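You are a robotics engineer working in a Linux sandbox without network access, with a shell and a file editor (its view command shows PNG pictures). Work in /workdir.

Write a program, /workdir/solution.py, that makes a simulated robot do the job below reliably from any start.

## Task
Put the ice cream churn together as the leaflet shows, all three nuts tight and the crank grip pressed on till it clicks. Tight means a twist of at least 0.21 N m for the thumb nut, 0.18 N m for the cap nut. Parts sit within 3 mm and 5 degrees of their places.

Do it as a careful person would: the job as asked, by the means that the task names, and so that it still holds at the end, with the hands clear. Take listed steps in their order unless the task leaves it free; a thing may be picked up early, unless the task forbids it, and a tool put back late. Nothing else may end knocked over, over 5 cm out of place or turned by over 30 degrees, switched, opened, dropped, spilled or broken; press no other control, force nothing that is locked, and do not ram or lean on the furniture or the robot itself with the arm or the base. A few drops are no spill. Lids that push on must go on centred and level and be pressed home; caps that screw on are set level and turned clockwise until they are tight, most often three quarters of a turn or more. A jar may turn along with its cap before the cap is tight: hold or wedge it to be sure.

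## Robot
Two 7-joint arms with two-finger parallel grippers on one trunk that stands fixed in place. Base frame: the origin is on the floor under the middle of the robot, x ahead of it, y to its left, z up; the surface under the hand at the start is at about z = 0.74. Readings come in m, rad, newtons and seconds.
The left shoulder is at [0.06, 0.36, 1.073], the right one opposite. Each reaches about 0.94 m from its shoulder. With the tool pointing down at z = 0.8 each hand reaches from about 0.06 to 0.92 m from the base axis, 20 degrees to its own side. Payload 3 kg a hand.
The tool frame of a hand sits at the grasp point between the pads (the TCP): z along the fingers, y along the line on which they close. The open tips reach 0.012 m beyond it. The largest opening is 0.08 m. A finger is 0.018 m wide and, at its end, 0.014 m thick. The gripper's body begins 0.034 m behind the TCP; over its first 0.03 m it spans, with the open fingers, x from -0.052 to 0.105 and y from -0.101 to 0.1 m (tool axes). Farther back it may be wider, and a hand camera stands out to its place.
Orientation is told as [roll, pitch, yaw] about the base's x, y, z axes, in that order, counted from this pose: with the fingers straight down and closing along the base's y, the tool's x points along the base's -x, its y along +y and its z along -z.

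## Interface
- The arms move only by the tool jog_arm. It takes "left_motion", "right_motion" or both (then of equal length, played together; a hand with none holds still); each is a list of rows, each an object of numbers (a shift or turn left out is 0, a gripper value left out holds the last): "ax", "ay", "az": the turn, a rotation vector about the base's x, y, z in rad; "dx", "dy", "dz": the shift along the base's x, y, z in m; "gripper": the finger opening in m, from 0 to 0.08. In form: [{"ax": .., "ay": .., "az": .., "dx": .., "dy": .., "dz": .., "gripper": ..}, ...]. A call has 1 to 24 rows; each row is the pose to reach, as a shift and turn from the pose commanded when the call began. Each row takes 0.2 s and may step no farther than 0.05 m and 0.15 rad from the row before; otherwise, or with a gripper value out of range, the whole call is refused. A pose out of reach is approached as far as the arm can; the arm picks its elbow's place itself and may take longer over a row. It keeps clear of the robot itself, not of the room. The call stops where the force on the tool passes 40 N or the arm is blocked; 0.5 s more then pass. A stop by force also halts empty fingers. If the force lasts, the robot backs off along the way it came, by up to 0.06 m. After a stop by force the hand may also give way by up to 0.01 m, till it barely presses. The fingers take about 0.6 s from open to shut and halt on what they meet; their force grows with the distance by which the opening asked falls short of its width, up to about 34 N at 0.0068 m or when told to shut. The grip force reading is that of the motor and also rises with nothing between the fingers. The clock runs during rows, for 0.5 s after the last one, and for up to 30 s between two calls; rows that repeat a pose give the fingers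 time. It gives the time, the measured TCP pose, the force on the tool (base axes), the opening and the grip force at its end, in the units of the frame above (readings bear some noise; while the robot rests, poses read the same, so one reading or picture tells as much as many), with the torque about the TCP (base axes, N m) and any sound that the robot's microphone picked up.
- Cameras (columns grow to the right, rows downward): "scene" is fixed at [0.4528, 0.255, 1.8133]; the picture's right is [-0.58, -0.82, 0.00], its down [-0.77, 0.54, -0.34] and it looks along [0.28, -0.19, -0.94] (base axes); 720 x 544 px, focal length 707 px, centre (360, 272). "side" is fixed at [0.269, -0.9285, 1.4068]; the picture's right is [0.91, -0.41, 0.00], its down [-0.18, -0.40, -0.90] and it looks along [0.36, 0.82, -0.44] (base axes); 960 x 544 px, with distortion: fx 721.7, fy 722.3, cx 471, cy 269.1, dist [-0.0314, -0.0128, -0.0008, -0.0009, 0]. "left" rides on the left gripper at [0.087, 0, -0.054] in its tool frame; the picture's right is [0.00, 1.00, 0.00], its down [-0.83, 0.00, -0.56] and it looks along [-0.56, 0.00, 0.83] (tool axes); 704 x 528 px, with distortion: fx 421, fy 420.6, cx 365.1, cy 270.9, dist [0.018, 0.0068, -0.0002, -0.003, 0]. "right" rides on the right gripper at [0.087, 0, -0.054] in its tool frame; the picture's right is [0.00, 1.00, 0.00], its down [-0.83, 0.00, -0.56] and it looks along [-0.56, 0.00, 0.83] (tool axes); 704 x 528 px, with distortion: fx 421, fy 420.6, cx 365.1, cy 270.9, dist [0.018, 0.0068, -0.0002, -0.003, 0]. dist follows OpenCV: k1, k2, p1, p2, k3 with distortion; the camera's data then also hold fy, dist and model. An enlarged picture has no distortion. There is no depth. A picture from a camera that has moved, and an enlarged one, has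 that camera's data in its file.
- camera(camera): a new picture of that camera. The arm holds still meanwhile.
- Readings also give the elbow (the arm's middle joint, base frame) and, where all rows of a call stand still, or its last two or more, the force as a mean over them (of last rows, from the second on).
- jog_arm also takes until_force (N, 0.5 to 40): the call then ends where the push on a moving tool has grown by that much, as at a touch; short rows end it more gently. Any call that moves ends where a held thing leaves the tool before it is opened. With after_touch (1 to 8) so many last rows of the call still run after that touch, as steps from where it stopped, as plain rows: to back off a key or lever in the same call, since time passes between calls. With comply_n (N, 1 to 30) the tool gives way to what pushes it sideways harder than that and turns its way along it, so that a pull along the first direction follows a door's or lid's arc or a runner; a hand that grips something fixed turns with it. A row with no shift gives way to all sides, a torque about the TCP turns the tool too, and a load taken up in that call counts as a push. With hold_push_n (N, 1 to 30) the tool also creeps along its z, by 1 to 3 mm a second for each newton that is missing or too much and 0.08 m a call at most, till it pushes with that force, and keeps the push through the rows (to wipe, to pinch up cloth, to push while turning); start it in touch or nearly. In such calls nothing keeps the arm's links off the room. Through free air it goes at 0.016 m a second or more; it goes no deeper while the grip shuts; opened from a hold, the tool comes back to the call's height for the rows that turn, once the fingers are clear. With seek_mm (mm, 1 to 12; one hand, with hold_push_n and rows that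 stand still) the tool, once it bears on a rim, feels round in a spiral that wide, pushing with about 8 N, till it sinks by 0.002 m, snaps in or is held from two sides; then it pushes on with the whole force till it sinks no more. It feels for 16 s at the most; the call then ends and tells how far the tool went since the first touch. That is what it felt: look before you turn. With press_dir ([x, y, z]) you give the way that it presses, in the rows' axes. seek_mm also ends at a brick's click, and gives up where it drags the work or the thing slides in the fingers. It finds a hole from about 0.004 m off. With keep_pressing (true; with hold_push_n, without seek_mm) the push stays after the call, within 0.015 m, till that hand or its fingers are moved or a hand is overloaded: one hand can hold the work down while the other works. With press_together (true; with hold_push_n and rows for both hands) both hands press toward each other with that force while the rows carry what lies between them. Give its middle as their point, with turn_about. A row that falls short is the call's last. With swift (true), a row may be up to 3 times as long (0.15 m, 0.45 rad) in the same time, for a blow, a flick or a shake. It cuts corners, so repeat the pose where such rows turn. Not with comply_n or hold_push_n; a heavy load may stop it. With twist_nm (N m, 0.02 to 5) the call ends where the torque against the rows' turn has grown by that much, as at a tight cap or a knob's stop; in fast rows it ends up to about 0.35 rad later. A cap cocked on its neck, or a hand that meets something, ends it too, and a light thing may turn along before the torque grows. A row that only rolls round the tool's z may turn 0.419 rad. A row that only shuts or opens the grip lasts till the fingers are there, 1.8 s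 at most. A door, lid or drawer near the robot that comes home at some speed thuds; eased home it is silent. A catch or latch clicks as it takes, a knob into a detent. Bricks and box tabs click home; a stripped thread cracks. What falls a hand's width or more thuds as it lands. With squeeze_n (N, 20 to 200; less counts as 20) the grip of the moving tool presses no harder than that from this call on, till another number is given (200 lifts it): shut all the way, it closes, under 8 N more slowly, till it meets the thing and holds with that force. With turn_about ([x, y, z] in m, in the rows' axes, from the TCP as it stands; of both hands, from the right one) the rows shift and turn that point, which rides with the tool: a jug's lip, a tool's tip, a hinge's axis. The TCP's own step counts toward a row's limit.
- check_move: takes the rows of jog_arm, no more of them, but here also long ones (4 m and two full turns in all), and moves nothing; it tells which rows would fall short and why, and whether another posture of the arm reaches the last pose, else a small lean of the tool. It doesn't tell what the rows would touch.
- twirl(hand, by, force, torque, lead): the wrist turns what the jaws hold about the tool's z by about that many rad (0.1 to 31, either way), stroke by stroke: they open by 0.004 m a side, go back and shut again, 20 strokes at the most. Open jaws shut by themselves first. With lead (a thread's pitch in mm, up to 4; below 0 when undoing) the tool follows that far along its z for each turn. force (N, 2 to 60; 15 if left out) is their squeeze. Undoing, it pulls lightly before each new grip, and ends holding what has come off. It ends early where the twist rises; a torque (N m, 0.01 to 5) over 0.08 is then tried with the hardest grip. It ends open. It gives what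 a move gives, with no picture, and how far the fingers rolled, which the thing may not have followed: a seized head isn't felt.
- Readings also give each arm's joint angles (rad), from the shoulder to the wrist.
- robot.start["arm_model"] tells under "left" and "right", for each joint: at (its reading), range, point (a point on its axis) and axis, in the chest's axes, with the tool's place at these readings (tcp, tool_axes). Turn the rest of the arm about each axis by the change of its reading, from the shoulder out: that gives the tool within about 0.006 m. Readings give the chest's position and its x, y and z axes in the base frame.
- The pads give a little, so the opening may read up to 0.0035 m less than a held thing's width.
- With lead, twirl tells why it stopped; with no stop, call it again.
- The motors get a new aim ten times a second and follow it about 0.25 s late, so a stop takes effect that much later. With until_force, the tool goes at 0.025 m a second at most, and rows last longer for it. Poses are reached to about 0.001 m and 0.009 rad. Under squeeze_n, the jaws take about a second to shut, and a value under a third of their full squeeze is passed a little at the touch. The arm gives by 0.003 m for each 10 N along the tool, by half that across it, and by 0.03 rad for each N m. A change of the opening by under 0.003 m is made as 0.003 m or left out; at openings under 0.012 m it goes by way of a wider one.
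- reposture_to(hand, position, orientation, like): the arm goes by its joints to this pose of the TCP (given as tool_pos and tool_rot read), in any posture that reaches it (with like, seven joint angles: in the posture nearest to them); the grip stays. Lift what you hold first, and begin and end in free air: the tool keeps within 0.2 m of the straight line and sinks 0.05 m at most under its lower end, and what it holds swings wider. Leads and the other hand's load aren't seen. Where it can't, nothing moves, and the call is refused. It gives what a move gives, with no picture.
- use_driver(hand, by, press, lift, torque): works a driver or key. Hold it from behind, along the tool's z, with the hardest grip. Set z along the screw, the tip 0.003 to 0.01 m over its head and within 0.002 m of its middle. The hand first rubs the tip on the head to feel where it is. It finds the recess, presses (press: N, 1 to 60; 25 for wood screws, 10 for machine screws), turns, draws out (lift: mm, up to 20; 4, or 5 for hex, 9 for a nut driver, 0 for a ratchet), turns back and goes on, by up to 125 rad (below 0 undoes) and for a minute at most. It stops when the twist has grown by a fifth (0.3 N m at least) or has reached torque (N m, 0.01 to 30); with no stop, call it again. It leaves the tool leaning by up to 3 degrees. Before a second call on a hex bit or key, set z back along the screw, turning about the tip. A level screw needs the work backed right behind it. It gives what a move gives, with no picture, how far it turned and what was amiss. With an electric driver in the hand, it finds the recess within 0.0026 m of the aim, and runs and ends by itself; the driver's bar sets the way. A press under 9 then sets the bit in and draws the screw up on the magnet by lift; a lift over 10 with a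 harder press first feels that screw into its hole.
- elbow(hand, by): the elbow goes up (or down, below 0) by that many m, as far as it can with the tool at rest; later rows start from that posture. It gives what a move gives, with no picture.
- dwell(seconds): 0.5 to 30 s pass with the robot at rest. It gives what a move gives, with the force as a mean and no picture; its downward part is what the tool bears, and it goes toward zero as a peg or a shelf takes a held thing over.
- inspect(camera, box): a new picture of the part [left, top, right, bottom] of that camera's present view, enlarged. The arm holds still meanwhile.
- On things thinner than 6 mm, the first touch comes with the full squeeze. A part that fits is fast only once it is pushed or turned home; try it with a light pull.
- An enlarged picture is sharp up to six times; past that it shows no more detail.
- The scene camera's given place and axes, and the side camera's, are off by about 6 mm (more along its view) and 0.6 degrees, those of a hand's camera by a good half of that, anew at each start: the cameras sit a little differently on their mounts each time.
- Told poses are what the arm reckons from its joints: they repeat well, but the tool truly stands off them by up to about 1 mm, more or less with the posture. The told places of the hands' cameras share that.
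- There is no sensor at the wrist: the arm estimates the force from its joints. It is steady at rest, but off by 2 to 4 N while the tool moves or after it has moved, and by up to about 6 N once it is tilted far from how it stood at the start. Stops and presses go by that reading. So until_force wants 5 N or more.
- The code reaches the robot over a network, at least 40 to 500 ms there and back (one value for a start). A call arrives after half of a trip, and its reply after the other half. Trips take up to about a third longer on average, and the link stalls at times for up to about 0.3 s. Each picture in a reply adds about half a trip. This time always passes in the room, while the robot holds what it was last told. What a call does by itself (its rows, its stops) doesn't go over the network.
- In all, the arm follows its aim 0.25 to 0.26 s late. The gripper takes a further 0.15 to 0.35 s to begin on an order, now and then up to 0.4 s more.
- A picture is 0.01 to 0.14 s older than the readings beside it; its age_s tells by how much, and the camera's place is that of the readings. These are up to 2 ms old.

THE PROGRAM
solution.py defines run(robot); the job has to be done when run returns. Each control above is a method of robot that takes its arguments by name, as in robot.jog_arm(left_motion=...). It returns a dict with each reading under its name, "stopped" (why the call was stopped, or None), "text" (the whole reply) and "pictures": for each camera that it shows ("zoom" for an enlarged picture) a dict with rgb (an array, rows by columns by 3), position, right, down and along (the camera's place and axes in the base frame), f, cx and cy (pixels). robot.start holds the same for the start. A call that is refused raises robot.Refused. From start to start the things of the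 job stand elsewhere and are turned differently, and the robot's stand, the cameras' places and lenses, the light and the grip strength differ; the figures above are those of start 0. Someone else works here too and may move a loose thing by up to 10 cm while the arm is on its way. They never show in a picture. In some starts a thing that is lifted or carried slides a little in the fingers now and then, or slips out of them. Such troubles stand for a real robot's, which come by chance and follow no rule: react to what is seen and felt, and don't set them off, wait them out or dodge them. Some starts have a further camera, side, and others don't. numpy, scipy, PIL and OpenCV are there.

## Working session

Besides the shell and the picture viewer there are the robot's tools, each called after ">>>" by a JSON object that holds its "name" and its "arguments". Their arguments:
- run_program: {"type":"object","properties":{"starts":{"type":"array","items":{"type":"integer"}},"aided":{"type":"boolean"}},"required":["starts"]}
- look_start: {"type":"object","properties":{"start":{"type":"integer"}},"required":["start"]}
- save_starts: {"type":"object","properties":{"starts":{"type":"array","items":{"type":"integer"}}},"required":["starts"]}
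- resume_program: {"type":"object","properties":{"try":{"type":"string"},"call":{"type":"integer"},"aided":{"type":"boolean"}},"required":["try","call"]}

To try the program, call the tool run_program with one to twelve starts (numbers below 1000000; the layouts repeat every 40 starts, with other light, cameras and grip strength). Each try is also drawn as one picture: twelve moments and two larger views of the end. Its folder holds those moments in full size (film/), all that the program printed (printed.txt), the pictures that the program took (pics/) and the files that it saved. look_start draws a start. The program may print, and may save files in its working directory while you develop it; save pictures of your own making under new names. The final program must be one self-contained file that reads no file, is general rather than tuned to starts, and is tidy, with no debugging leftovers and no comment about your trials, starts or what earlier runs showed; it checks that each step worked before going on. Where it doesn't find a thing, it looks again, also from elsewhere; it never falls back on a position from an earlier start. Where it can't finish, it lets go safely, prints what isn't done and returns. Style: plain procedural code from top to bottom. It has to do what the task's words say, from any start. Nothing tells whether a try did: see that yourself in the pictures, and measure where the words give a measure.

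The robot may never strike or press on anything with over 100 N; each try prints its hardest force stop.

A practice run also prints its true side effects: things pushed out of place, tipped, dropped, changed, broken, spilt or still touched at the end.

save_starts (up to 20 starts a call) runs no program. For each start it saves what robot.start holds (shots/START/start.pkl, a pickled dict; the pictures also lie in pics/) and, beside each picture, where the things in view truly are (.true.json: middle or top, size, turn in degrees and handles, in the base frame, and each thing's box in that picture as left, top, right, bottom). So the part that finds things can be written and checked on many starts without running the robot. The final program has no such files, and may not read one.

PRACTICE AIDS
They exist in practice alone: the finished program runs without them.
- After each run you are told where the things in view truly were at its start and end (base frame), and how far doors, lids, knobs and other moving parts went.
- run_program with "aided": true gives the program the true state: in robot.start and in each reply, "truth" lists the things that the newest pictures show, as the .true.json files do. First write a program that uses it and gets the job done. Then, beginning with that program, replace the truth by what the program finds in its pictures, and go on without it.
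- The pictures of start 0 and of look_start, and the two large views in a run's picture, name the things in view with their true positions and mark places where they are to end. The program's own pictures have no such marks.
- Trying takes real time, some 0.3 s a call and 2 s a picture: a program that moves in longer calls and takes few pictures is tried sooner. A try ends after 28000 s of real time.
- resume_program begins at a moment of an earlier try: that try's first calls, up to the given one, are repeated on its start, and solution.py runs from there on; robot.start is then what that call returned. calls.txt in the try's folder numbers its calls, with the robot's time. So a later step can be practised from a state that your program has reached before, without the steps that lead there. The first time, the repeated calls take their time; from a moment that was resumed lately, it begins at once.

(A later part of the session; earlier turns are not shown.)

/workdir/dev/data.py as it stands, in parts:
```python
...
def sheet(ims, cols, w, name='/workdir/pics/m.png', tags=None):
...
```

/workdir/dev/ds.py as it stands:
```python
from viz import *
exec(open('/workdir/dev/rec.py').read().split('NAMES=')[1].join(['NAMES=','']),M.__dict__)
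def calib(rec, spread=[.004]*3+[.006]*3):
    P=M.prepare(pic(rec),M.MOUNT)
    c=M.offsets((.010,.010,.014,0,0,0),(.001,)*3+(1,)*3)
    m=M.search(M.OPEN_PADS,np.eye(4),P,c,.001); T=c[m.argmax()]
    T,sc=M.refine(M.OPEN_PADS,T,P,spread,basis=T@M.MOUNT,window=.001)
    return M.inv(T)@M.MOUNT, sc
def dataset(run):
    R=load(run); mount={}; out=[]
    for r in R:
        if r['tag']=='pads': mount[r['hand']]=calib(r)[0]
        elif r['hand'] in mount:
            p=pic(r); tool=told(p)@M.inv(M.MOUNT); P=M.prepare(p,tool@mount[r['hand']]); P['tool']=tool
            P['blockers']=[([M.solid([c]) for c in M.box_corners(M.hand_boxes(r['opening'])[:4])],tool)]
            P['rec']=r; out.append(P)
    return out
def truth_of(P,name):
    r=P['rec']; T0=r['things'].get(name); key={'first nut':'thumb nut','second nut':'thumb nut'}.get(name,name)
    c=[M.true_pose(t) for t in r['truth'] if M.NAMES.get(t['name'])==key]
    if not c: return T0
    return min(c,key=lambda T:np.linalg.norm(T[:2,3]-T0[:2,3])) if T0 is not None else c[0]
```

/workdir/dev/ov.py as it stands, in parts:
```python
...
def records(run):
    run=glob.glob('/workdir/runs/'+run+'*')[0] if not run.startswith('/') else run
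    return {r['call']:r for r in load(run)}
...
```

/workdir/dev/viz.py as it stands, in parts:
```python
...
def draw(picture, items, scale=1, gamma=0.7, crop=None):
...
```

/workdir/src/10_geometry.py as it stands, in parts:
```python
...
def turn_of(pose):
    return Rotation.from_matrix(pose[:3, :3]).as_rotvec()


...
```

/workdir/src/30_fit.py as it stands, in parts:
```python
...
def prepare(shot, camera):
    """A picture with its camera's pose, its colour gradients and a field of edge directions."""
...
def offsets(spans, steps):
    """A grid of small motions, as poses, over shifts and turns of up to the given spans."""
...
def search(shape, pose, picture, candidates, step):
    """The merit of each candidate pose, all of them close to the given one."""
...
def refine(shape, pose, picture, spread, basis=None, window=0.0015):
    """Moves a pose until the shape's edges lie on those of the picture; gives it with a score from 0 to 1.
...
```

>>> {"name": "run_program", "arguments": {"starts": [40,41,42,43,44,45,46,47,48,49,50,51], "aided": true}}

```text
start 40: the program ran to its end; ended at 1425 s after 460 calls; force stops 1, the hardest at 51 N; side effects: none; picture: runs/027_start40/film.png
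truly, at the start (base frame, m): churn tub middle [0.717, 0.148, 0.821], turned -101.0 degrees; churn canister middle [0.677, 0.35, 0.79], turned -85.0 degrees; dasher middle [0.828, 0.349, 0.82], turned -81.0 degrees; canister lid middle [0.825, 0.476, 0.753], turned -75.0 degrees; churn bridge middle [0.782, -0.033, 0.746], turned 7.0 degrees; churn crank middle [0.884, -0.165, 0.758], turned -85.0 degrees; thumb nut middle [0.63, -0.117, 0.747], turned -95.0 degrees; thumb nut middle [0.626, -0.057, 0.747], turned -111.0 degrees; cap nut middle [0.765, -0.105, 0.75], turned -81.0 degrees; crank grip middle [0.695, -0.093, 0.763], turned -89.0 degrees
truly, at the end (base frame, m): churn tub middle [0.702, 0.151, 0.821], turned -107.0 degrees; churn canister middle [0.703, 0.152, 0.804], turned 169.0 degrees; dasher middle [0.703, 0.151, 0.834], turned -81.0 degrees; canister lid middle [0.703, 0.152, 0.859], turned -116.0 degrees; churn bridge middle [0.703, 0.152, 0.882], turned 73.0 degrees; churn crank middle [0.677, 0.144, 0.908], turned -164.0 degrees; thumb nut middle [0.729, 0.243, 0.895], turned -55.0 degrees; thumb nut middle [0.674, 0.059, 0.895], turned -123.0 degrees; cap nut middle [0.702, 0.151, 0.911], turned 24.0 degrees; crank grip middle [0.649, 0.136, 0.923], turned -137.0 degrees; jar lid middle [0.676, -0.705, 0.76], turned -90.0 degrees
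the grip does not sit in its place
Not done: press on the grip; set the crank square
                                                                                                                                                                                                                                                                                                                                                                                                                                                                                                                                                                                                                                                                                                                                                                                                                                                                                                                                                                                                                                                                                                                                                                                                                                                
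END 8 seated

start 41: the program ran to its end; ended at 1503 s after 504 calls; force stops 0; side effects: none; picture: runs/027_start41/film.png
truly, at the start (base frame, m): churn tub middle [0.785, 0.153, 0.821], turned -96.0 degrees; churn canister middle [0.61, 0.302, 0.79], turned -75.0 degrees; dasher middle [0.77, 0.354, 0.82], turned -107.0 degrees; canister lid middle [0.839, 0.51, 0.753], turned -117.0 degrees; churn bridge middle [0.679, -0.014, 0.746], turned -10.0 degrees; churn crank middle [0.855, -0.095, 0.758], turned -100.0 degrees; thumb nut middle [0.628, -0.116, 0.747], turned -108.0 degrees; thumb nut middle [0.681, -0.15, 0.747], turned -93.0 degrees; cap nut middle [0.733, -0.127, 0.75], turned -83.0 degrees; crank grip middle [0.822, -0.208, 0.763], turned -80.0 degrees; dasher stand middle [0.77, 0.354, 0.751], turned -107.0 degrees
truly, at the end (base frame, m): churn tub middle [0.785, 0.152, 0.821], turned -99.0 degrees; churn canister middle [0.786, 0.151, 0.804], turned -161.0 degrees; dasher middle [0.786, 0.151, 0.834], turned -83.0 degrees; canister lid middle [0.786, 0.151, 0.86], turned -172.0 degrees; churn bridge middle [0.786, 0.152, 0.882], turned -98.0 degrees; churn crank middle [0.76, 0.145, 0.908], turned -166.0 degrees; thumb nut middle [0.771, 0.057, 0.895], turned -116.0 degrees; thumb nut middle [0.8, 0.247, 0.895], turned -160.0 degrees; cap nut middle [0.785, 0.151, 0.911], turned 155.0 degrees; crank grip middle [0.731, 0.138, 0.923], turned -129.0 degrees; dasher stand middle [0.77, 0.354, 0.751], turned -107.0 degrees; jar lid middle [0.676, -0.705, 0.76], turned -90.0 degrees
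the grip does not sit in its place
Not done: press on the grip; set the crank square
                                                                                                                                                                                                                                                                                                                                                                                                                                                                                                                                                                                                                                                                                                                                                                                                                                                                                                                                                                                                                                                                                                                                                                                                                                                
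END 8 seated

start 42: the program ran to its end; ended at 119 s after 62 calls; force stops 0; side effects: none; picture: runs/027_start42/film.png
truly, at the start (base frame, m): churn tub middle [0.763, 0.146, 0.821], turned -92.0 degrees; churn canister middle [0.612, 0.369, 0.79], turned -80.0 degrees; dasher middle [0.754, 0.318, 0.82], turned -98.0 degrees; canister lid middle [0.755, 0.498, 0.753], turned -105.0 degrees; churn bridge middle [0.716, -0.014, 0.746], turned -1.0 degrees; churn crank middle [0.818, -0.101, 0.758], turned -96.0 degrees; thumb nut middle [0.578, -0.064, 0.747], turned -103.0 degrees; thumb nut middle [0.687, -0.139, 0.747], turned -87.0 degrees; cap nut middle [0.754, -0.108, 0.75], turned -101.0 degrees; crank grip middle [0.814, -0.204, 0.763], turned -95.0 degrees
truly, at the end (base frame, m): churn tub middle [0.763, 0.146, 0.821], turned -92.0 degrees; churn canister middle [0.612, 0.369, 0.79], turned -80.0 degrees; dasher middle [0.754, 0.318, 0.82], turned -98.0 degrees; canister lid middle [0.755, 0.498, 0.753], turned -105.0 degrees; churn bridge middle [0.716, -0.014, 0.746], turned -1.0 degrees; churn crank middle [0.818, -0.101, 0.758], turned -96.0 degrees; thumb nut middle [0.578, -0.064, 0.747], turned -103.0 degrees; thumb nut middle [0.687, -0.139, 0.747], turned -87.0 degrees; cap nut middle [0.754, -0.108, 0.75], turned -101.0 degrees; crank grip middle [0.814, -0.204, 0.763], turned -95.0 degrees; dasher stand middle [0.755, 0.318, 0.751], turned -98.0 degrees; jar lid middle [0.676, -0.705, 0.76], turned -90.0 degrees
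 nut; put on the crank; tighten the cap nut; press on the grip; set the crank square
                                                                                                                                                                                                                                                                                                                                                                                                                                                                                                                                                                                                                                                                                                                                                                                                                                                                                                                                                                                                                                                                                                                                                                                                                                                
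END 0 seated

start 43: the program ran to its end; ended at 1412 s after 441 calls; force stops 0; side effects: none; picture: runs/027_start43/film.png
truly, at the start (base frame, m): churn tub middle [0.757, 0.17, 0.821], turned -89.0 degrees; churn canister middle [0.615, 0.374, 0.79], turned -83.0 degrees; dasher middle [0.745, 0.352, 0.82], turned -97.0 degrees; canister lid middle [0.77, 0.502, 0.753], turned -125.0 degrees; churn bridge middle [0.753, -0.041, 0.746], turned -6.0 degrees; churn crank middle [0.872, -0.132, 0.758], turned -111.0 degrees; thumb nut middle [0.735, 0.023, 0.747], turned -90.0 degrees; thumb nut middle [0.628, -0.129, 0.747], turned -124.0 degrees; cap nut middle [0.686, -0.127, 0.75], turned -81.0 degrees; crank grip middle [0.689, -0.186, 0.763], turned -76.0 degrees; dasher stand middle [0.745, 0.352, 0.751], turned -97.0 degrees
truly, at the end (base frame, m): churn tub middle [0.756, 0.179, 0.821], turned -90.0 degrees; churn canister middle [0.757, 0.178, 0.804], turned -158.0 degrees; dasher middle [0.757, 0.178, 0.834], turned -98.0 degrees; canister lid middle [0.757, 0.178, 0.86], turned 173.0 degrees; churn bridge middle [0.756, 0.178, 0.882], turned -90.0 degrees; churn crank middle [0.73, 0.178, 0.908], turned 179.0 degrees; thumb nut middle [0.755, 0.083, 0.895], turned -1.0 degrees; thumb nut middle [0.757, 0.275, 0.895], turned -153.0 degrees; cap nut middle [0.755, 0.178, 0.911], turned 26.0 degrees; crank grip middle [0.7, 0.179, 0.923], turned -153.0 degrees; dasher stand middle [0.745, 0.352, 0.751], turned -97.0 degrees; jar lid middle [0.676, -0.705, 0.76], turned -90.0 degrees
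 y178.9 t0.6]  ERR(0.0 0.9 0.4) -0.1
440 t1408 turn 0.20 
The churn is put together.
                                                                                                                                                                                                                                                                                                                                                                                                                                                                                                                                                                                                                                                                                                                                                                                                                                                                                                                                                                                                                                                                                                                                                                                                                                                
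END 9 seated

start 44: the program ran to its end; ended at 1312 s after 487 calls; force stops 0; side effects: none; picture: runs/027_start44/film.png
truly, at the start (base frame, m): churn tub middle [0.787, 0.162, 0.821], turned -83.0 degrees; churn canister middle [0.597, 0.256, 0.79], turned -87.0 degrees; dasher middle [0.858, 0.352, 0.82], turned -112.0 degrees; canister lid middle [0.627, 0.411, 0.753], turned -120.0 degrees; churn bridge middle [0.841, -0.016, 0.746], turned -11.0 degrees; churn crank middle [0.846, -0.152, 0.758], turned -97.0 degrees; thumb nut middle [0.687, -0.031, 0.747], turned -72.0 degrees; thumb nut middle [0.676, -0.089, 0.747], turned -100.0 degrees; cap nut middle [0.636, 0.01, 0.75], turned -71.0 degrees; crank grip middle [0.771, -0.208, 0.763], turned -81.0 degrees
truly, at the end (base frame, m): churn tub middle [0.78, 0.226, 0.821], turned -85.0 degrees; churn canister middle [0.781, 0.226, 0.804], turned -160.0 degrees; dasher middle [0.781, 0.226, 0.834], turned -92.0 degrees; canister lid middle [0.781, 0.226, 0.859], turned -176.0 degrees; churn bridge middle [0.781, 0.225, 0.882], turned -85.0 degrees; churn crank middle [0.754, 0.223, 0.908], turned -175.0 degrees; thumb nut middle [0.789, 0.13, 0.895], turned -56.0 degrees; thumb nut middle [0.772, 0.322, 0.895], turned -98.0 degrees; cap nut middle [0.78, 0.225, 0.911], turned -144.0 degrees; crank grip middle [0.725, 0.22, 0.923], turned -160.0 degrees; jar lid middle [0.676, -0.705, 0.76], turned -90.0 degrees
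175.2 t3.3]  ERR(1.6 -0.5 0.2) -0.2
486 t1308 turn -0.29 
The churn is put together.
                                                                                                                                                                                                                                                                                                                                                                                                                                                                                                                                                                                                                                                                                                                                                                                                                                                                                                                                                                                                                                                                                                                                                                                                                                                
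END 9 seated

start 45: the program ran to its end; ended at 1337 s after 467 calls; force stops 0; side effects: none; picture: runs/027_start45/film.png
truly, at the start (base frame, m): churn tub middle [0.787, 0.154, 0.821], turned -88.0 degrees; churn canister middle [0.617, 0.241, 0.79], turned -94.0 degrees; dasher middle [0.792, 0.333, 0.82], turned -105.0 degrees; canister lid middle [0.658, 0.441, 0.753], turned -58.0 degrees; churn bridge middle [0.698, -0.029, 0.746], turned -2.0 degrees; churn crank middle [0.855, -0.113, 0.758], turned -102.0 degrees; thumb nut middle [0.672, -0.099, 0.747], turned -73.0 degrees; thumb nut middle [0.598, -0.128, 0.747], turned -106.0 degrees; cap nut middle [0.756, -0.147, 0.75], turned -97.0 degrees; crank grip middle [0.766, -0.211, 0.763], turned -69.0 degrees; dasher stand middle [0.792, 0.333, 0.751], turned -105.0 degrees
truly, at the end (base frame, m): churn tub middle [0.774, 0.152, 0.821], turned -92.0 degrees; churn canister middle [0.775, 0.152, 0.804], turned -176.0 degrees; dasher middle [0.775, 0.152, 0.834], turned -100.0 degrees; canister lid middle [0.775, 0.152, 0.859], turned -119.0 degrees; churn bridge middle [0.775, 0.152, 0.882], turned -92.0 degrees; churn crank middle [0.748, 0.153, 0.908], turned 177.0 degrees; thumb nut middle [0.778, 0.248, 0.895], turned -97.0 degrees; thumb nut middle [0.77, 0.056, 0.895], turned -52.0 degrees; cap nut middle [0.774, 0.152, 0.911], turned -174.0 degrees; crank grip middle [0.719, 0.155, 0.923], turned -156.0 degrees; dasher stand middle [0.792, 0.333, 0.751], turned -105.0 degrees; jar lid middle [0.676, -0.705, 0.76], turned -90.0 degrees
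y176.6 t2.9]  ERR(2.2 1.2 -0.9) -0.4
466 t1333 turn 0.72 
The churn is put together.
                                                                                                                                                                                                                                                                                                                                                                                                                                                                                                                                                                                                                                                                                                                                                                                                                                                                                                                                                                                                                                                                                                                                                                                                                                                
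END 9 seated

start 46: the program ran to its end; ended at 1224 s after 439 calls; force stops 0; side effects: none; picture: runs/027_start46/film.png
truly, at the start (base frame, m): churn tub middle [0.715, 0.146, 0.821], turned -101.0 degrees; churn canister middle [0.636, 0.33, 0.79], turned -89.0 degrees; dasher middle [0.829, 0.337, 0.82], turned -79.0 degrees; canister lid middle [0.805, 0.504, 0.753], turned -53.0 degrees; churn bridge middle [0.711, -0.043, 0.746], turned 5.0 degrees; churn crank middle [0.81, -0.157, 0.758], turned -93.0 degrees; thumb nut middle [0.628, -0.108, 0.747], turned -82.0 degrees; thumb nut middle [0.751, -0.231, 0.747], turned -62.0 degrees; cap nut middle [0.73, -0.138, 0.75], turned -84.0 degrees; crank grip middle [0.681, -0.158, 0.763], turned -122.0 degrees
truly, at the end (base frame, m): churn tub middle [0.715, 0.145, 0.821], turned -103.0 degrees; churn canister middle [0.714, 0.145, 0.804], turned -163.0 degrees; dasher middle [0.714, 0.145, 0.834], turned -109.0 degrees; canister lid middle [0.715, 0.144, 0.859], turned -96.0 degrees; churn bridge middle [0.714, 0.145, 0.882], turned 78.0 degrees; churn crank middle [0.688, 0.15, 0.908], turned 168.0 degrees; thumb nut middle [0.694, 0.051, 0.895], turned -118.0 degrees; thumb nut middle [0.736, 0.239, 0.895], turned -43.0 degrees; cap nut middle [0.714, 0.144, 0.911], turned -176.0 degrees; crank grip middle [0.66, 0.156, 0.924], turned 150.0 degrees; jar lid middle [0.676, -0.705, 0.76], turned -90.0 degrees
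167.2 t3.5]  ERR(2.9 -0.2 -0.2) -0.8
438 t1221 turn 0.88 
The churn is put together.
                                                                                                                                                                                                                                                                                                                                                                                                                                                                                                                                                                                                                                                                                                                                                                                                                                                                                                                                                                                                                                                                                                                                                                                                                                                
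END 9 seated

start 47: the program ran to its end; ended at 1388 s after 409 calls; force stops 0; side effects: none; picture: runs/027_start47/film.png
truly, at the start (base frame, m): churn tub middle [0.731, 0.159, 0.821], turned -95.0 degrees; churn canister middle [0.623, 0.357, 0.79], turned -91.0 degrees; dasher middle [0.738, 0.35, 0.82], turned -82.0 degrees; canister lid middle [0.802, 0.481, 0.753], turned -76.0 degrees; churn bridge middle [0.693, -0.028, 0.746], turned 5.0 degrees; churn crank middle [0.888, -0.067, 0.758], turned -111.0 degrees; thumb nut middle [0.601, -0.085, 0.747], turned -96.0 degrees; thumb nut middle [0.66, -0.138, 0.747], turned -91.0 degrees; cap nut middle [0.719, -0.104, 0.75], turned -101.0 degrees; crank grip middle [0.851, -0.206, 0.763], turned -69.0 degrees; dasher stand middle [0.738, 0.35, 0.751], turned -82.0 degrees
truly, at the end (base frame, m): churn tub middle [0.729, 0.157, 0.821], turned -96.0 degrees; churn canister middle [0.73, 0.157, 0.804], turned -172.0 degrees; dasher middle [0.729, 0.157, 0.834], turned -103.0 degrees; canister lid middle [0.73, 0.157, 0.859], turned -142.0 degrees; churn bridge middle [0.729, 0.157, 0.882], turned 85.0 degrees; churn crank middle [0.703, 0.16, 0.908], turned 174.0 degrees; thumb nut middle [0.719, 0.062, 0.895], turned -169.0 degrees; thumb nut middle [0.739, 0.253, 0.895], turned -37.0 degrees; cap nut middle [0.728, 0.157, 0.911], turned -142.0 degrees; crank grip middle [0.674, 0.163, 0.923], turned -158.0 degrees; dasher stand middle [0.738, 0.35, 0.751], turned -82.0 degrees; jar lid middle [0.676, -0.705, 0.76], turned -90.0 degrees
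173.3 t3.1]  ERR(0.6 -0.2 -0.8) -0.7
408 t1384 turn 0.74 
The churn is put together.
                                                                                                                                                                                                                                                                                                                                                                                                                                                                                                                                                                                                                                                                                                                                                                                                                                                                                                                                                                                                                                                                                                                                                                                                                                                
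END 9 seated

start 48: the program ran to its end; ended at 325 s after 129 calls; force stops 3, the hardest at 47 N; side effects: none; picture: runs/027_start48/film.png
truly, at the start (base frame, m): churn tub middle [0.766, 0.131, 0.821], turned -87.0 degrees; churn canister middle [0.655, 0.331, 0.79], turned -100.0 degrees; dasher middle [0.834, 0.325, 0.82], turned -108.0 degrees; canister lid middle [0.762, 0.493, 0.753], turned -124.0 degrees; churn bridge middle [0.676, -0.043, 0.746], turned -3.0 degrees; churn crank middle [0.883, -0.095, 0.758], turned -95.0 degrees; thumb nut middle [0.679, -0.115, 0.747], turned -104.0 degrees; thumb nut middle [0.604, -0.143, 0.747], turned -114.0 degrees; cap nut middle [0.822, -0.081, 0.75], turned -82.0 degrees; crank grip middle [0.662, -0.194, 0.763], turned -64.0 degrees
truly, at the end (base frame, m): churn tub middle [0.766, 0.131, 0.821], turned -87.0 degrees; churn canister middle [0.682, 0.444, 0.785], turned 34.0 degrees; dasher middle [0.834, 0.325, 0.82], turned -108.0 degrees; canister lid middle [0.762, 0.493, 0.753], turned -124.0 degrees; churn bridge middle [0.676, -0.043, 0.746], turned -3.0 degrees; churn crank middle [0.883, -0.095, 0.758], turned -95.0 degrees; thumb nut middle [0.679, -0.115, 0.747], turned -104.0 degrees; thumb nut middle [0.604, -0.143, 0.747], turned -114.0 degrees; cap nut middle [0.822, -0.081, 0.75], turned -82.0 degrees; crank grip middle [0.662, -0.194, 0.763], turned -64.0 degrees; jar lid middle [0.676, -0.705, 0.76], turned -90.0 degrees
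 nut; put on the crank; tighten the cap nut; press on the grip; set the crank square
                                                                                                                                                                                                                                                                                                                                                                                                                                                                                                                                                                                                                                                                                                                                                                                                                                                                                                                                                                                                                                                                                                                                                                                                                                                
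END 0 seated

start 49: the program ran to its end; ended at 1376 s after 516 calls; force stops 0; side effects: none; picture: runs/027_start49/film.png
truly, at the start (base frame, m): churn tub middle [0.772, 0.147, 0.821], turned -69.0 degrees; churn canister middle [0.611, 0.349, 0.79], turned -81.0 degrees; dasher middle [0.752, 0.364, 0.82], turned -86.0 degrees; canister lid middle [0.671, 0.505, 0.753], turned -70.0 degrees; churn bridge middle [0.758, -0.019, 0.746], turned -2.0 degrees; churn crank middle [0.838, -0.098, 0.758], turned -81.0 degrees; thumb nut middle [0.596, -0.017, 0.747], turned -89.0 degrees; thumb nut middle [0.676, -0.155, 0.747], turned -82.0 degrees; cap nut middle [0.704, -0.078, 0.75], turned -108.0 degrees; crank grip middle [0.724, -0.214, 0.763], turned -86.0 degrees; dasher stand middle [0.752, 0.364, 0.751], turned -86.0 degrees
truly, at the end (base frame, m): churn tub middle [0.758, 0.184, 0.821], turned -69.0 degrees; churn canister middle [0.759, 0.185, 0.804], turned 179.0 degrees; dasher middle [0.759, 0.185, 0.834], turned -82.0 degrees; canister lid middle [0.759, 0.185, 0.86], turned -125.0 degrees; churn bridge middle [0.758, 0.185, 0.882], turned 111.0 degrees; churn crank middle [0.733, 0.178, 0.908], turned -165.0 degrees; thumb nut middle [0.724, 0.274, 0.895], turned -101.0 degrees; thumb nut middle [0.792, 0.094, 0.895], turned -41.0 degrees; cap nut middle [0.758, 0.184, 0.911], turned -150.0 degrees; crank grip middle [0.704, 0.17, 0.923], turned -140.0 degrees; dasher stand middle [0.752, 0.364, 0.751], turned -86.0 degrees; jar lid middle [0.676, -0.705, 0.76], turned -90.0 degrees
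the grip does not sit in its place
Not done: press on the grip; set the crank square
                                                                                                                                                                                                                                                                                                                                                                                                                                                                                                                                                                                                                                                                                                                                                                                                                                                                                                                                                                                                                                                                                                                                                                                                                                                
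END 8 seated

start 50: the program ran to its end; ended at 1735 s after 650 calls; force stops 0; side effects: none; picture: runs/027_start50/film.png
truly, at the start (base frame, m): churn tub middle [0.765, 0.136, 0.821], turned -95.0 degrees; churn canister middle [0.667, 0.329, 0.79], turned -60.0 degrees; dasher middle [0.835, 0.324, 0.82], turned -106.0 degrees; canister lid middle [0.623, 0.467, 0.753], turned -80.0 degrees; churn bridge middle [0.702, -0.028, 0.746], turned -7.0 degrees; churn crank middle [0.878, -0.039, 0.758], turned -87.0 degrees; thumb nut middle [0.602, -0.091, 0.747], turned -89.0 degrees; thumb nut middle [0.663, -0.146, 0.747], turned -55.0 degrees; cap nut middle [0.727, -0.101, 0.75], turned -111.0 degrees; crank grip middle [0.827, -0.198, 0.763], turned -84.0 degrees; dasher stand middle [0.835, 0.324, 0.751], turned -106.0 degrees
truly, at the end (base frame, m): churn tub middle [0.764, 0.135, 0.821], turned -97.0 degrees; churn canister middle [0.765, 0.135, 0.804], turned 7.0 degrees; dasher middle [0.764, 0.135, 0.834], turned -83.0 degrees; canister lid middle [0.765, 0.134, 0.859], turned -121.0 degrees; churn bridge middle [0.765, 0.135, 0.882], turned -97.0 degrees; churn crank middle [0.738, 0.128, 0.908], turned -166.0 degrees; thumb nut middle [0.752, 0.039, 0.895], turned -173.0 degrees; thumb nut middle [0.776, 0.23, 0.895], turned 13.0 degrees; cap nut middle [0.763, 0.134, 0.911], turned -161.0 degrees; crank grip middle [0.71, 0.12, 0.923], turned 154.0 degrees; jar lid middle [0.676, -0.705, 0.76], turned -90.0 degrees
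the grip does not sit in its place
Not done: press on the grip; set the crank square
                                                                                                                                                                                                                                                                                                                                                                                                                                                                                                                                                                                                                                                                                                                                                                                                                                                                                                                                                                                                                                                                                                                                                                                                                                                
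END 8 seated

start 51: the program ran to its end; ended at 1569 s after 505 calls; force stops 1, the hardest at 61 N; side effects: none; picture: runs/027_start51/film.png
truly, at the start (base frame, m): churn tub middle [0.795, 0.133, 0.821], turned -86.0 degrees; churn canister middle [0.617, 0.29, 0.79], turned -67.0 degrees; dasher middle [0.813, 0.342, 0.82], turned -51.0 degrees; canister lid middle [0.794, 0.484, 0.753], turned -104.0 degrees; churn bridge middle [0.731, -0.038, 0.746], turned -2.0 degrees; churn crank middle [0.826, -0.124, 0.758], turned -96.0 degrees; thumb nut middle [0.622, -0.114, 0.747], turned -85.0 degrees; thumb nut middle [0.641, -0.183, 0.747], turned -106.0 degrees; cap nut middle [0.735, -0.106, 0.75], turned -100.0 degrees; crank grip middle [0.692, -0.194, 0.763], turned -60.0 degrees; dasher stand middle [0.813, 0.342, 0.751], turned -51.0 degrees
truly, at the end (base frame, m): churn tub middle [0.759, 0.133, 0.821], turned -93.0 degrees; churn canister middle [0.76, 0.133, 0.804], turned -145.0 degrees; dasher middle [0.76, 0.133, 0.834], turned -100.0 degrees; canister lid middle [0.76, 0.133, 0.859], turned -168.0 degrees; churn bridge middle [0.76, 0.133, 0.882], turned -93.0 degrees; churn crank middle [0.733, 0.134, 0.908], turned 178.0 degrees; thumb nut middle [0.754, 0.037, 0.895], turned -116.0 degrees; thumb nut middle [0.764, 0.228, 0.895], turned -93.0 degrees; cap nut middle [0.759, 0.132, 0.911], turned 172.0 degrees; crank grip middle [0.704, 0.135, 0.924], turned -139.0 degrees; jar lid middle [0.676, -0.705, 0.76], turned -90.0 degrees; dasher stand middle [0.813, 0.341, 0.751], turned -51.0 degrees
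176.8 t4.2]  ERR(2.4 -0.3 -0.7) -1.2
504 t1564 turn 0.55 
The churn is put together.
                                                                                                                                                                                                                                                                                                                                                                                                                                                                                                                                                                                                                                                                                                                                                                                                                                                                                                                                                                                                                                                                                                                                                                                                                                                
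END 9 seated
```

```bash
cd /workdir
for s in 40 41 42 43 44 45 46 47 48 49 50 51; do echo "=== $s"; grep -E "Setback|EVENT the|stop\]|Traceback|Error" runs/027_start$s/printed.txt | grep -v "twist at the wrist\|touch" | cut -c1-190 | uniq -c | head -14; done
```

```text
=== 40
      1   [stop] 116 stopped in row 4 (left hand): the force on the tool passed its limit at 51 N (the readings are from after the stop); the commanded pose is now the measured one
      6 Setback while trying to press on the grip: the grip does not sit in its place
=== 41
      1   [stop] 139 stopped in row 4 (left hand): the held thing left the tool; the commanded pose is now the measured one
      1 Setback while trying to tighten the first thumb nut: the first nut slipped out of the fingers
      1   EVENT the first nut slipped out of the fingers left [628.1 -117.5 897.0 y101.4 t0.5] right [470.0 -420.4 1030.2 y180.0 t0.0] tub [784.9 152.8 740.0 y-96.2 t0.0]
      1   [stop] 323 stopped in row 12 (left hand): the held thing left the tool; the commanded pose is now the measured one
      1 Setback while trying to tighten the cap nut: the cap nut slipped out of the fingers
      1   EVENT the cap nut slipped out of the fingers left [733.5 27.6 949.8 y110.8 t0.3] right [470.4 -419.4 1030.2 y-179.9 t0.4] tub [784.9 152.0 740.0 y-98.4 t0.0]
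      6 Setback while trying to press on the grip: the grip does not sit in its place
=== 42
      6 Setback while trying to find the parts: the left camera does not show the pads
=== 43
=== 44
      1   [stop] 407 stopped in row 5 (left hand): the held thing left the tool; the commanded pose is now the measured one
      1 Setback while trying to press on the grip: the grip slipped out of the fingers
      1   EVENT the grip slipped out of the fingers left [679.7 -100.5 825.0 y-180.0 t0.4] right [470.3 -419.8 1030.0 y179.8 t0.1] tub [780.5 226.1 740.0 y-85.8 t0.0]
=== 45
      1 Setback while trying to tighten the first thumb nut: the fingers did not get hold of the first nut
      3 Setback while trying to press on the grip: the grip does not sit in its place
=== 46
=== 47
      2 Setback while trying to press on the grip: the grip does not sit in its place
=== 48
      1   [stop] 16 stopped in row 11 (left hand): the held thing left the tool; the commanded pose is now the measured one
      1 Setback while trying to seat the canister: the canister slipped out of the fingers
      1   EVENT the canister slipped out of the fingers left [679.1 229.2 1039.8 y155.7 t0.2] right [470.0 -420.1 1030.1 y180.0 t0.0] tub [767.1 130.0 740.0 y-86.9 t0.0]
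      1   [stop] 33 stopped in row 1 (left hand): the held thing left the tool; the commanded pose is now the measured one
      1 Setback while trying to seat the canister: the fingers did not get hold of the canister
      1   [stop] 55 stopped in row 1 (left hand): the force on the tool passed its limit at 47 N (the readings are from after the stop); the commanded pose is now the measured one
      2 Setback while trying to seat the canister: the fingers did not get hold of the canister
      1   [stop] 104 stopped in row 1 (left hand): the force on the tool passed its limit at 40 N (the readings are from after the stop); the commanded pose is now the measured one
      1 Setback while trying to seat the canister: the fingers did not get hold of the canister
      1   [stop] 124 stopped in row 1 (left hand): the force on the tool passed its limit at 40 N (the readings are from after the stop); the commanded pose is now the measured one
      1 Setback while trying to seat the canister: the fingers did not get hold of the canister
=== 49
      1   [stop] 188 stopped in row 5 (left hand): the held thing left the tool; the commanded pose is now the measured one
      1 Setback while trying to tighten the first thumb nut: the first nut slipped out of the fingers
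      1   EVENT the first nut slipped out of the fingers left [660.1 -119.9 810.5 y68.9 t0.2] right [469.8 -419.8 1030.0 y179.9 t0.4] tub [759.3 184.5 740.0 y-69.7 t0.0]
      1   [stop] 292 stopped in row 4 (left hand): the held thing left the tool; the commanded pose is now the measured one
      1 Setback while trying to tighten the second thumb nut: the second nut slipped out of the fingers
      1   EVENT the second nut slipped out of the fingers left [596.3 -17.0 799.0 y121.3 t0.2] right [470.0 -419.8 1030.1 y179.9 t0.0] tub [759.9 184.1 740.0 y-70.0 t0.0]
      6 Setback while trying to press on the grip: the grip does not sit in its place
=== 50
      1   [stop] 84 stopped in row 13 (left hand): the held thing left the tool; the commanded pose is now the measured one
      1 Setback while trying to press on the lid: the lid slipped out of the fingers
      1   EVENT the lid slipped out of the fingers left [698.3 292.0 959.5 y145.4 t0.5] right [469.3 -420.5 1030.6 y180.0 t0.0] tub [766.2 135.8 740.0 y-95.5 t0.0]
      1   [stop] 150 stopped in row 6 (left hand): the held thing left the tool; the commanded pose is now the measured one
      1 Setback while trying to lay on the bridge: the bridge slipped out of the fingers
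      1   EVENT the bridge slipped out of the fingers left [642.9 -20.1 941.4 y172.7 t0.2] right [469.5 -420.2 1030.5 y180.0 t0.0] tub [766.1 136.1 740.0 y-95.3 t0.0]
      1   [stop] 268 stopped in row 1 (left hand): the held thing left the tool; the commanded pose is now the measured one
      1 Setback while trying to tighten the second thumb nut: the second nut slipped out of the fingers
      1   EVENT the second nut slipped out of the fingers left [639.7 -141.2 819.2 y94.9 t0.1] right [471.1 -419.5 1030.6 y180.0 t0.2] tub [766.5 135.5 740.0 y-97.4 t0.0]
      1   [stop] 330 stopped in row 4 (left hand): the held thing left the tool; the commanded pose is now the measured one
      1 Setback while trying to tighten the second thumb nut: the second nut slipped out of the fingers
      1   EVENT the second nut slipped out of the fingers left [614.0 -138.1 907.9 y111.9 t0.4] right [470.2 -419.7 1029.8 y179.9 t0.2] tub [766.4 135.7 740.0 y-97.4 t0.0]
      1   [stop] 543 stopped in row 6 (left hand): the held thing left the tool; the commanded pose is now the measured one
      1 Setback while trying to press on the grip: the grip slipped out of the fingers
=== 51
      1   [stop] 93 stopped in row 15 (left hand): the held thing left the tool; the commanded pose is now the measured one
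      1   [stop] 96 stopped in row 1 (left hand): the force on the tool passed its limit at 61 N (the readings are from after the stop); the commanded pose is now the measured one
      1   [stop] 242 stopped in row 5 (left hand): the held thing left the tool; the commanded pose is now the measured one
      1 Setback while trying to tighten the second thumb nut: the second nut slipped out of the fingers
      1   EVENT the second nut slipped out of the fingers left [619.6 -159.9 946.1 y143.6 t0.3] right [470.5 -419.1 1029.8 y180.0 t0.3] tub [762.6 135.4 740.0 y-92.1 t0.0]
      1 Setback while trying to press on the grip: the grip does not sit in its place
```

```bash
cd /workdir; echo 40; grep -E "^(10[0-9]|11[0-9]|12[0-9]) |\] 1[012][0-9] " runs/027_start40/printed.txt | cut -c1-190; grep -E "confirm grip|crank crank" runs/027_start4[059]/printed.txt | cut -c14-170 | awk 'NR%1==0' | tail -32; echo 51; grep -E "^(8[0-9]|9[0-9]|10[0-9]|11[0-9]) |\] (9[0-9]|1[01][0-9]) " runs/027_start51/printed.txt | cut -c1-190; echo 42; head -12 runs/027_start42/printed.txt; grep -h calibrate runs/02[4-7]*/printed.txt | awk '{print $5}' | sort -n | tr '\n' ' '
```

```text
40
114 t212 press 15 (705.5 152.7 887.3) (-4.2 1.9 14.1) 
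115 t215 press 22 (705.5 152.7 887.1) (-6.9 3.2 21.7) 
  [stop] 116 stopped in row 4 (left hand): the force on the tool passed its limit at 51 N (the readings are from after the stop); the commanded pose is now the measured one
116 t216 press 29 (706.6 153.6 884.3) (0.0 2.1 3.2) 
120 t220 confirm lid 0.66 [703.9 152.8 847.5 y-45.7 t0.0] off=(-1.2 0.3 -0.0)  ERR(-0.1 0.8 0.5)
120 t220 == lay on the bridge 
123 t224 close tub 0.58 [704.0 152.7 740.0 y-105.4 t0.0] off=(-0.2 0.0 0.0) all=0.58  ERR(1.0 -0.3 0.0) 0.6
123 t224   near bridge 0.83 [781.4 -32.2 740.0 y6.7 t0.0]  ERR(-0.6 0.8 -0.0) -0.3
123 t224   near crank 0.73 [878.8 -136.8 740.0 y-85.5 t0.0]  ERR(-2.9 2.3 0.0) -0.5
123 t224   near first nut 0.80 [625.7 -55.7 740.0 y-20.9 t0.0]  ERR(-0.3 1.3 -0.0) 0.1
123 t224   near cap nut 0.73 [763.8 -103.0 740.0 y8.8 t0.0]  ERR(-1.2 2.0 -0.0) -0.2
123 t224   near grip 0.89 [695.0 -91.5 740.0 y0.0 t0.0]  ERR(-0.0 1.5 -0.0)
123 t224 plan move bridge 4.40 right [620.0 -220.0 740.0 y111.7 t0.0]  ERR(-162.0 -187.0 0.0) -75.3
126 t243 calibrate right 0.70 
129 t247 close bridge 0.69 [778.8 -33.5 740.0 y6.8 t0.0] off=(-2.6 -1.4 -0.0) all=0.69  ERR(-3.2 -0.5 -0.0) -0.2
129 t247   near crank 0.68 [877.0 -136.1 740.0 y-85.5 t0.0]  ERR(-4.7 3.0 -0.0) -0.5
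129 t247   near cap nut 0.62 [764.1 -103.2 740.0 y9.8 t0.0]  ERR(-0.9 1.8 -0.0) 0.8
t40/printed.txt:457 t1420 crank crank 0.58 [700.3 150.0 887.2 y-159.2 t22.8]  ERR(-1.7 -1.2 -1.8) 4.8
t40/printed.txt:459 t1421 confirm grip 0.23 [650.9 134.1 876.7 y-159.2 t22.8] off=(1.6 3.3 1.1)  ERR(1.9 -1.9 -23.3)
t45/printed.txt:294 t901 crank crank 0.76 [775.4 152.0 889.6 y-161.9 t8.5]  ERR(2.7 -0.0 8.6) 0.1
t45/printed.txt:297 t908 crank crank 0.80 [776.2 152.3 889.8 y-161.6 t8.0]  ERR(3.5 0.3 8.8) 0.4
t45/printed.txt:381 t1208 crank crank 0.82 [774.8 152.1 889.6 y-165.6 t1.0]  ERR(0.5 0.8 0.6) 0.4
t45/printed.txt:419 t1271 crank crank 0.77 [774.7 152.2 888.8 y-165.3 t1.9]  ERR(0.4 0.9 -0.2) 0.7
t45/printed.txt:439 t1305 crank crank 0.76 [775.9 152.3 888.6 y-161.7 t5.5]  ERR(1.9 0.2 -0.4) 2.3
t45/printed.txt:441 t1306 confirm grip 0.52 [727.1 132.8 894.1 y-161.7 t5.5] off=(3.8 -2.1 0.3)  ERR(6.1 -4.2 -5.9)
t45/printed.txt:443 t1308 crank crank 0.64 [775.8 152.2 888.3 y-162.1 t5.5]  ERR(1.8 0.0 -0.7) 1.9
t45/printed.txt:445 t1309 confirm grip 0.59 [727.0 134.1 893.8 y-162.1 t5.5] off=(4.0 -1.1 0.3)  ERR(6.0 -2.9 -6.2)
t45/printed.txt:447 t1310 crank crank 0.61 [775.1 152.0 888.3 y-162.1 t6.1]  ERR(1.1 -0.1 -0.7) 1.9
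t45/printed.txt:449 t1311 confirm grip 0.61 [726.8 135.2 893.4 y-162.1 t6.1] off=(4.5 0.3 0.5)  ERR(5.8 -1.8 -6.6)
t45/printed.txt:451 t1313 crank crank 0.65 [774.6 152.1 887.9 y-163.7 t1.9]  ERR(0.6 -0.1 -1.1) 0.3
t45/printed.txt:453 t1314 confirm grip 0.69 [723.2 136.7 896.9 y-163.7 t1.9] off=(1.3 0.2 0.0)  ERR(2.2 -0.3 -3.1)
t45/printed.txt:458 t1320 crank crank 0.78 [775.3 152.8 888.1 y-164.2 t1.0]  ERR(1.3 0.7 -0.9) -0.2
t45/printed.txt:466 t1333 crank crank 0.80 [776.2 152.8 888.1 y176.6 t2.9]  ERR(2.2 1.2 -0.9) -0.4
t49/printed.txt:382 t1014 crank crank 0.78 [757.7 185.2 889.5 y-158.5 t8.2]  ERR(1.4 0.9 8.5) 0.5
t49/printed.txt:385 t1021 crank crank 0.81 [758.3 186.1 890.0 y-158.3 t8.3]  ERR(2.0 1.8 9.0) 0.7
t49/printed.txt:435 t1266 crank crank 0.82 [758.9 185.2 889.1 y-167.2 t2.5]  ERR(1.6 0.3 0.1) -0.2
t49/printed.txt:473 t1328 crank crank 0.75 [757.9 183.9 888.7 y-167.1 t1.2]  ERR(0.6 -0.9 -0.3) -0.1
t49/printed.txt:493 t1359 crank crank 0.77 [758.8 184.3 888.9 y-162.0 t4.7]  ERR(0.6 -0.4 -0.1) 3.0
t49/printed.txt:495 t1360 confirm grip 0.59 [709.9 166.9 895.2 y-162.0 t4.7] off=(3.8 -0.2 0.3)  ERR(5.9 -3.1 -4.8)
t49/printed.txt:497 t1362 crank crank 0.65 [758.7 184.3 888.3 y-162.8 t4.3]  ERR(0.6 -0.4 -0.7) 2.2
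t49/printed.txt:499 t1363 confirm grip 0.59 [709.5 167.7 895.0 y-162.8 t4.3] off=(3.6 -0.1 0.3)  ERR(5.5 -2.3 -5.0)
t49/printed.txt:501 t1364 crank crank 0.67 [759.8 184.5 888.8 y-161.5 t8.9]  ERR(1.7 -0.2 -0.2) 3.5
t49/printed.txt:503 t1365 confirm grip 0.49 [707.0 170.9 890.9 y-161.5 t8.9] off=(-0.1 4.0 0.2)  ERR(3.0 0.9 -9.1)
t49/printed.txt:505 t1366 crank crank 0.67 [759.9 184.2 888.6 y-162.6 t6.5]  ERR(1.8 -0.5 -0.4) 2.4
t49/printed.txt:507 t1368 confirm grip 0.65 [710.9 168.0 893.4 y-162.6 t6.5] off=(4.0 0.5 0.4)  ERR(6.9 -2.0 -6.6)
t49/printed.txt:509 t1369 crank crank 0.67 [759.6 184.4 888.8 y-162.1 t8.8]  ERR(1.5 -0.3 -0.2) 2.9
t49/printed.txt:511 t1370 confirm grip 0.52 [710.5 169.5 891.5 y-162.1 t8.8] off=(3.8 2.3 0.7)  ERR(6.5 -0.5 -8.5)
t49/printed.txt:513 t1372 crank crank 0.65 [759.8 184.4 888.9 y-161.5 t12.5]  ERR(1.7 -0.3 -0.1) 3.5
t49/printed.txt:515 t1373 confirm grip 0.45 [708.9 171.1 888.2 y-161.5 t12.5] off=(1.9 4.5 0.8)  ERR(4.9 1.1 -11.8)
51
81 t159 pick lid 0.0306 [794.2 484.1 740.0 y0.0 t0.0] hand=left cost=-0.38 lean=0.0000 x=0.0000  ERR(0.2 0.1 -0.0)
85 t166 held lid 0.69 [764.1 135.9 926.5 y-60.1 t0.4] off=(-0.2 -0.1 1.3) turn=(-0.3 0.4 -0.0)  ERR(0.1 -1.1 -0.5)
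86 t166 track tub 0.66 [763.5 135.9 740.0 y-89.2 t0.0] off=(0.2 -0.2 0.0)  ERR(1.5 -0.1 0.0) 0.8
87 t166 shaft dasher 0.0000 [762.7 136.5 758.0 y93.9 t0.2] off=(0.0 0.0 0.0)  ERR(-0.3 -0.5 -0.0) 3.9
  [stop] 93 stopped in row 15 (left hand): the held thing left the tool; the commanded pose is now the measured one
94 t181 slide lid [764.2 136.4 878.1 y-60.1 t0.1] short=0.0026 force=(0.9 0.3 -0.5)  ERR(0.2 -0.6 -48.9)
  [stop] 96 stopped in row 1 (left hand): the force on the tool passed its limit at 61 N (the readings are from after the stop); the commanded pose is now the measured one
109 t204 press 15 (763.0 136.8 884.0) (-4.0 4.2 15.1) 
110 t207 press 22 (763.0 136.7 884.0) (-6.9 5.3 21.8) 
111 t210 press 29 (763.1 136.6 884.0) (-10.3 6.7 30.1) 
115 t214 confirm lid 0.61 [764.1 136.5 847.5 y-60.1 t0.0] off=(1.5 0.0 -0.0)  ERR(0.1 0.5 0.5)
115 t214 == lay on the bridge 
118 t218 close tub 0.61 [763.4 135.9 740.0 y-90.0 t0.0] off=(0.2 -0.2 0.0) all=0.61  ERR(1.4 -0.1 0.0) -0.0
118 t218   near bridge 0.87 [731.7 -35.7 740.0 y-1.9 t0.0]  ERR(0.7 2.3 -0.0) 0.1
118 t218   near crank 0.78 [828.5 -94.3 740.0 y-96.2 t0.0]  ERR(-0.2 3.8 -0.0) -0.2
118 t218   near cap nut 0.77 [736.0 -103.8 740.0 y-11.0 t0.0]  ERR(1.0 2.2 -0.0) -1.0
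42
0 t0 == find the parts 
3 t5 calibrate left 0.46 
5 t8 calibrate left 0.44 
7 t12 calibrate left 0.42 
9 t16 calibrate left 0.48 
11 t20 calibrate left 0.45 
Setback while trying to find the parts: the left camera does not show the pads
11 t20 == find the parts 
13 t24 calibrate left 0.44 
15 t27 calibrate left 0.44 
17 t31 calibrate left 0.42 
19 t35 calibrate left 0.47 
0.39 0.41 0.41 0.42 0.42 0.42 0.42 0.42 0.44 0.44 0.44 0.45 0.45 0.45 0.45 0.45 0.45 0.46 0.46 0.46 0.46 0.46 0.46 0.47 0.47 0.47 0.47 0.47 0.48 0.48 0.67 0.68 0.69 0.69 0.69 0.69 0.69 0.69 0.69 0.69 0.70 0.70 0.70 0.70 0.70 0.70 0.70 0.70 0.70 0.70 0.70 0.71 0.71 0.71 0.71 0.71 0.71 0.71 0.71 0.71 0.71 0.72 0.72 0.72 0.72 0.72 0.72 0.72 0.72 0.72 0.72 0.72 0.72 0.72 0.72 0.73 0.73 0.73 0.73 0.73 0.73 0.73 0.73 0.74 0.74 0.74 0.74 0.74 0.74 0.74 0.74 0.74 0.74 0.74 0.74 0.74 0.74 0.74 0.74 0.75 0.75 0.75 0.75 0.75 0.76 0.76 0.76 0.76 0.77 0.78 0.78 0.78 0.78 0.79 0.79 
```

```bash
cd /workdir; cat > /tmp/cal.py <<'E'
import sys; sys.path.insert(0,'/workdir/dev')
from ov import *
ims=[];tags=[]
for run,ks in (('027_start42',(3,9)),('027_start43',(3,))):
    R=records(run)
    for k in ks:
        P=dict(M.prepare(pic(R[k]),M.MOUNT))
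        shifts = M.offsets((0.01, 0.01, 0.014, 0, 0, 0), [0.001] * 6)
        m=M.search(M.OPEN_PADS, np.eye(4), P, shifts, 0.001); pose = shifts[m.argmax()]; print(pose[:3,3],m.max())
        pose, score = M.refine(M.OPEN_PADS, pose, P, [0.004] * 3 + [0.006] * 3, pose @ M.MOUNT, 0.001)
        print(run,k,score,pose[:3,3],M.turn_of(pose),P['f'],P['rgb'].shape)
        ims.append(draw(P,[(M.OPEN_PADS,pose)],scale=2)); tags.append('%s %d %.2f'%(run,k,score))
sheet(ims,2,960,tags=tags)
E
python3 /tmp/cal.py
```

```text
[ 0.005  0.005 -0.008] 0.4888877991657776
027_start42 3 0.4592293295511772 [ 0.0055  0.0051 -0.0083] [-0.006  -0.0009  0.0041] 442.0 (525, 704, 3)
[ 0.01   0.001 -0.012] 0.4450704198985774
027_start42 9 0.4780119588457419 [ 0.0101  0.0013 -0.0117] [-0.0044  0.001   0.0025] 442.0 (525, 704, 3)
[-0.001  0.003  0.001] 0.9157335358224674
027_start43 3 0.7427216759660562 [-0.0015  0.0029  0.0007] [-0.0038 -0.0026  0.0007] 442.0 (525, 704, 3)
```

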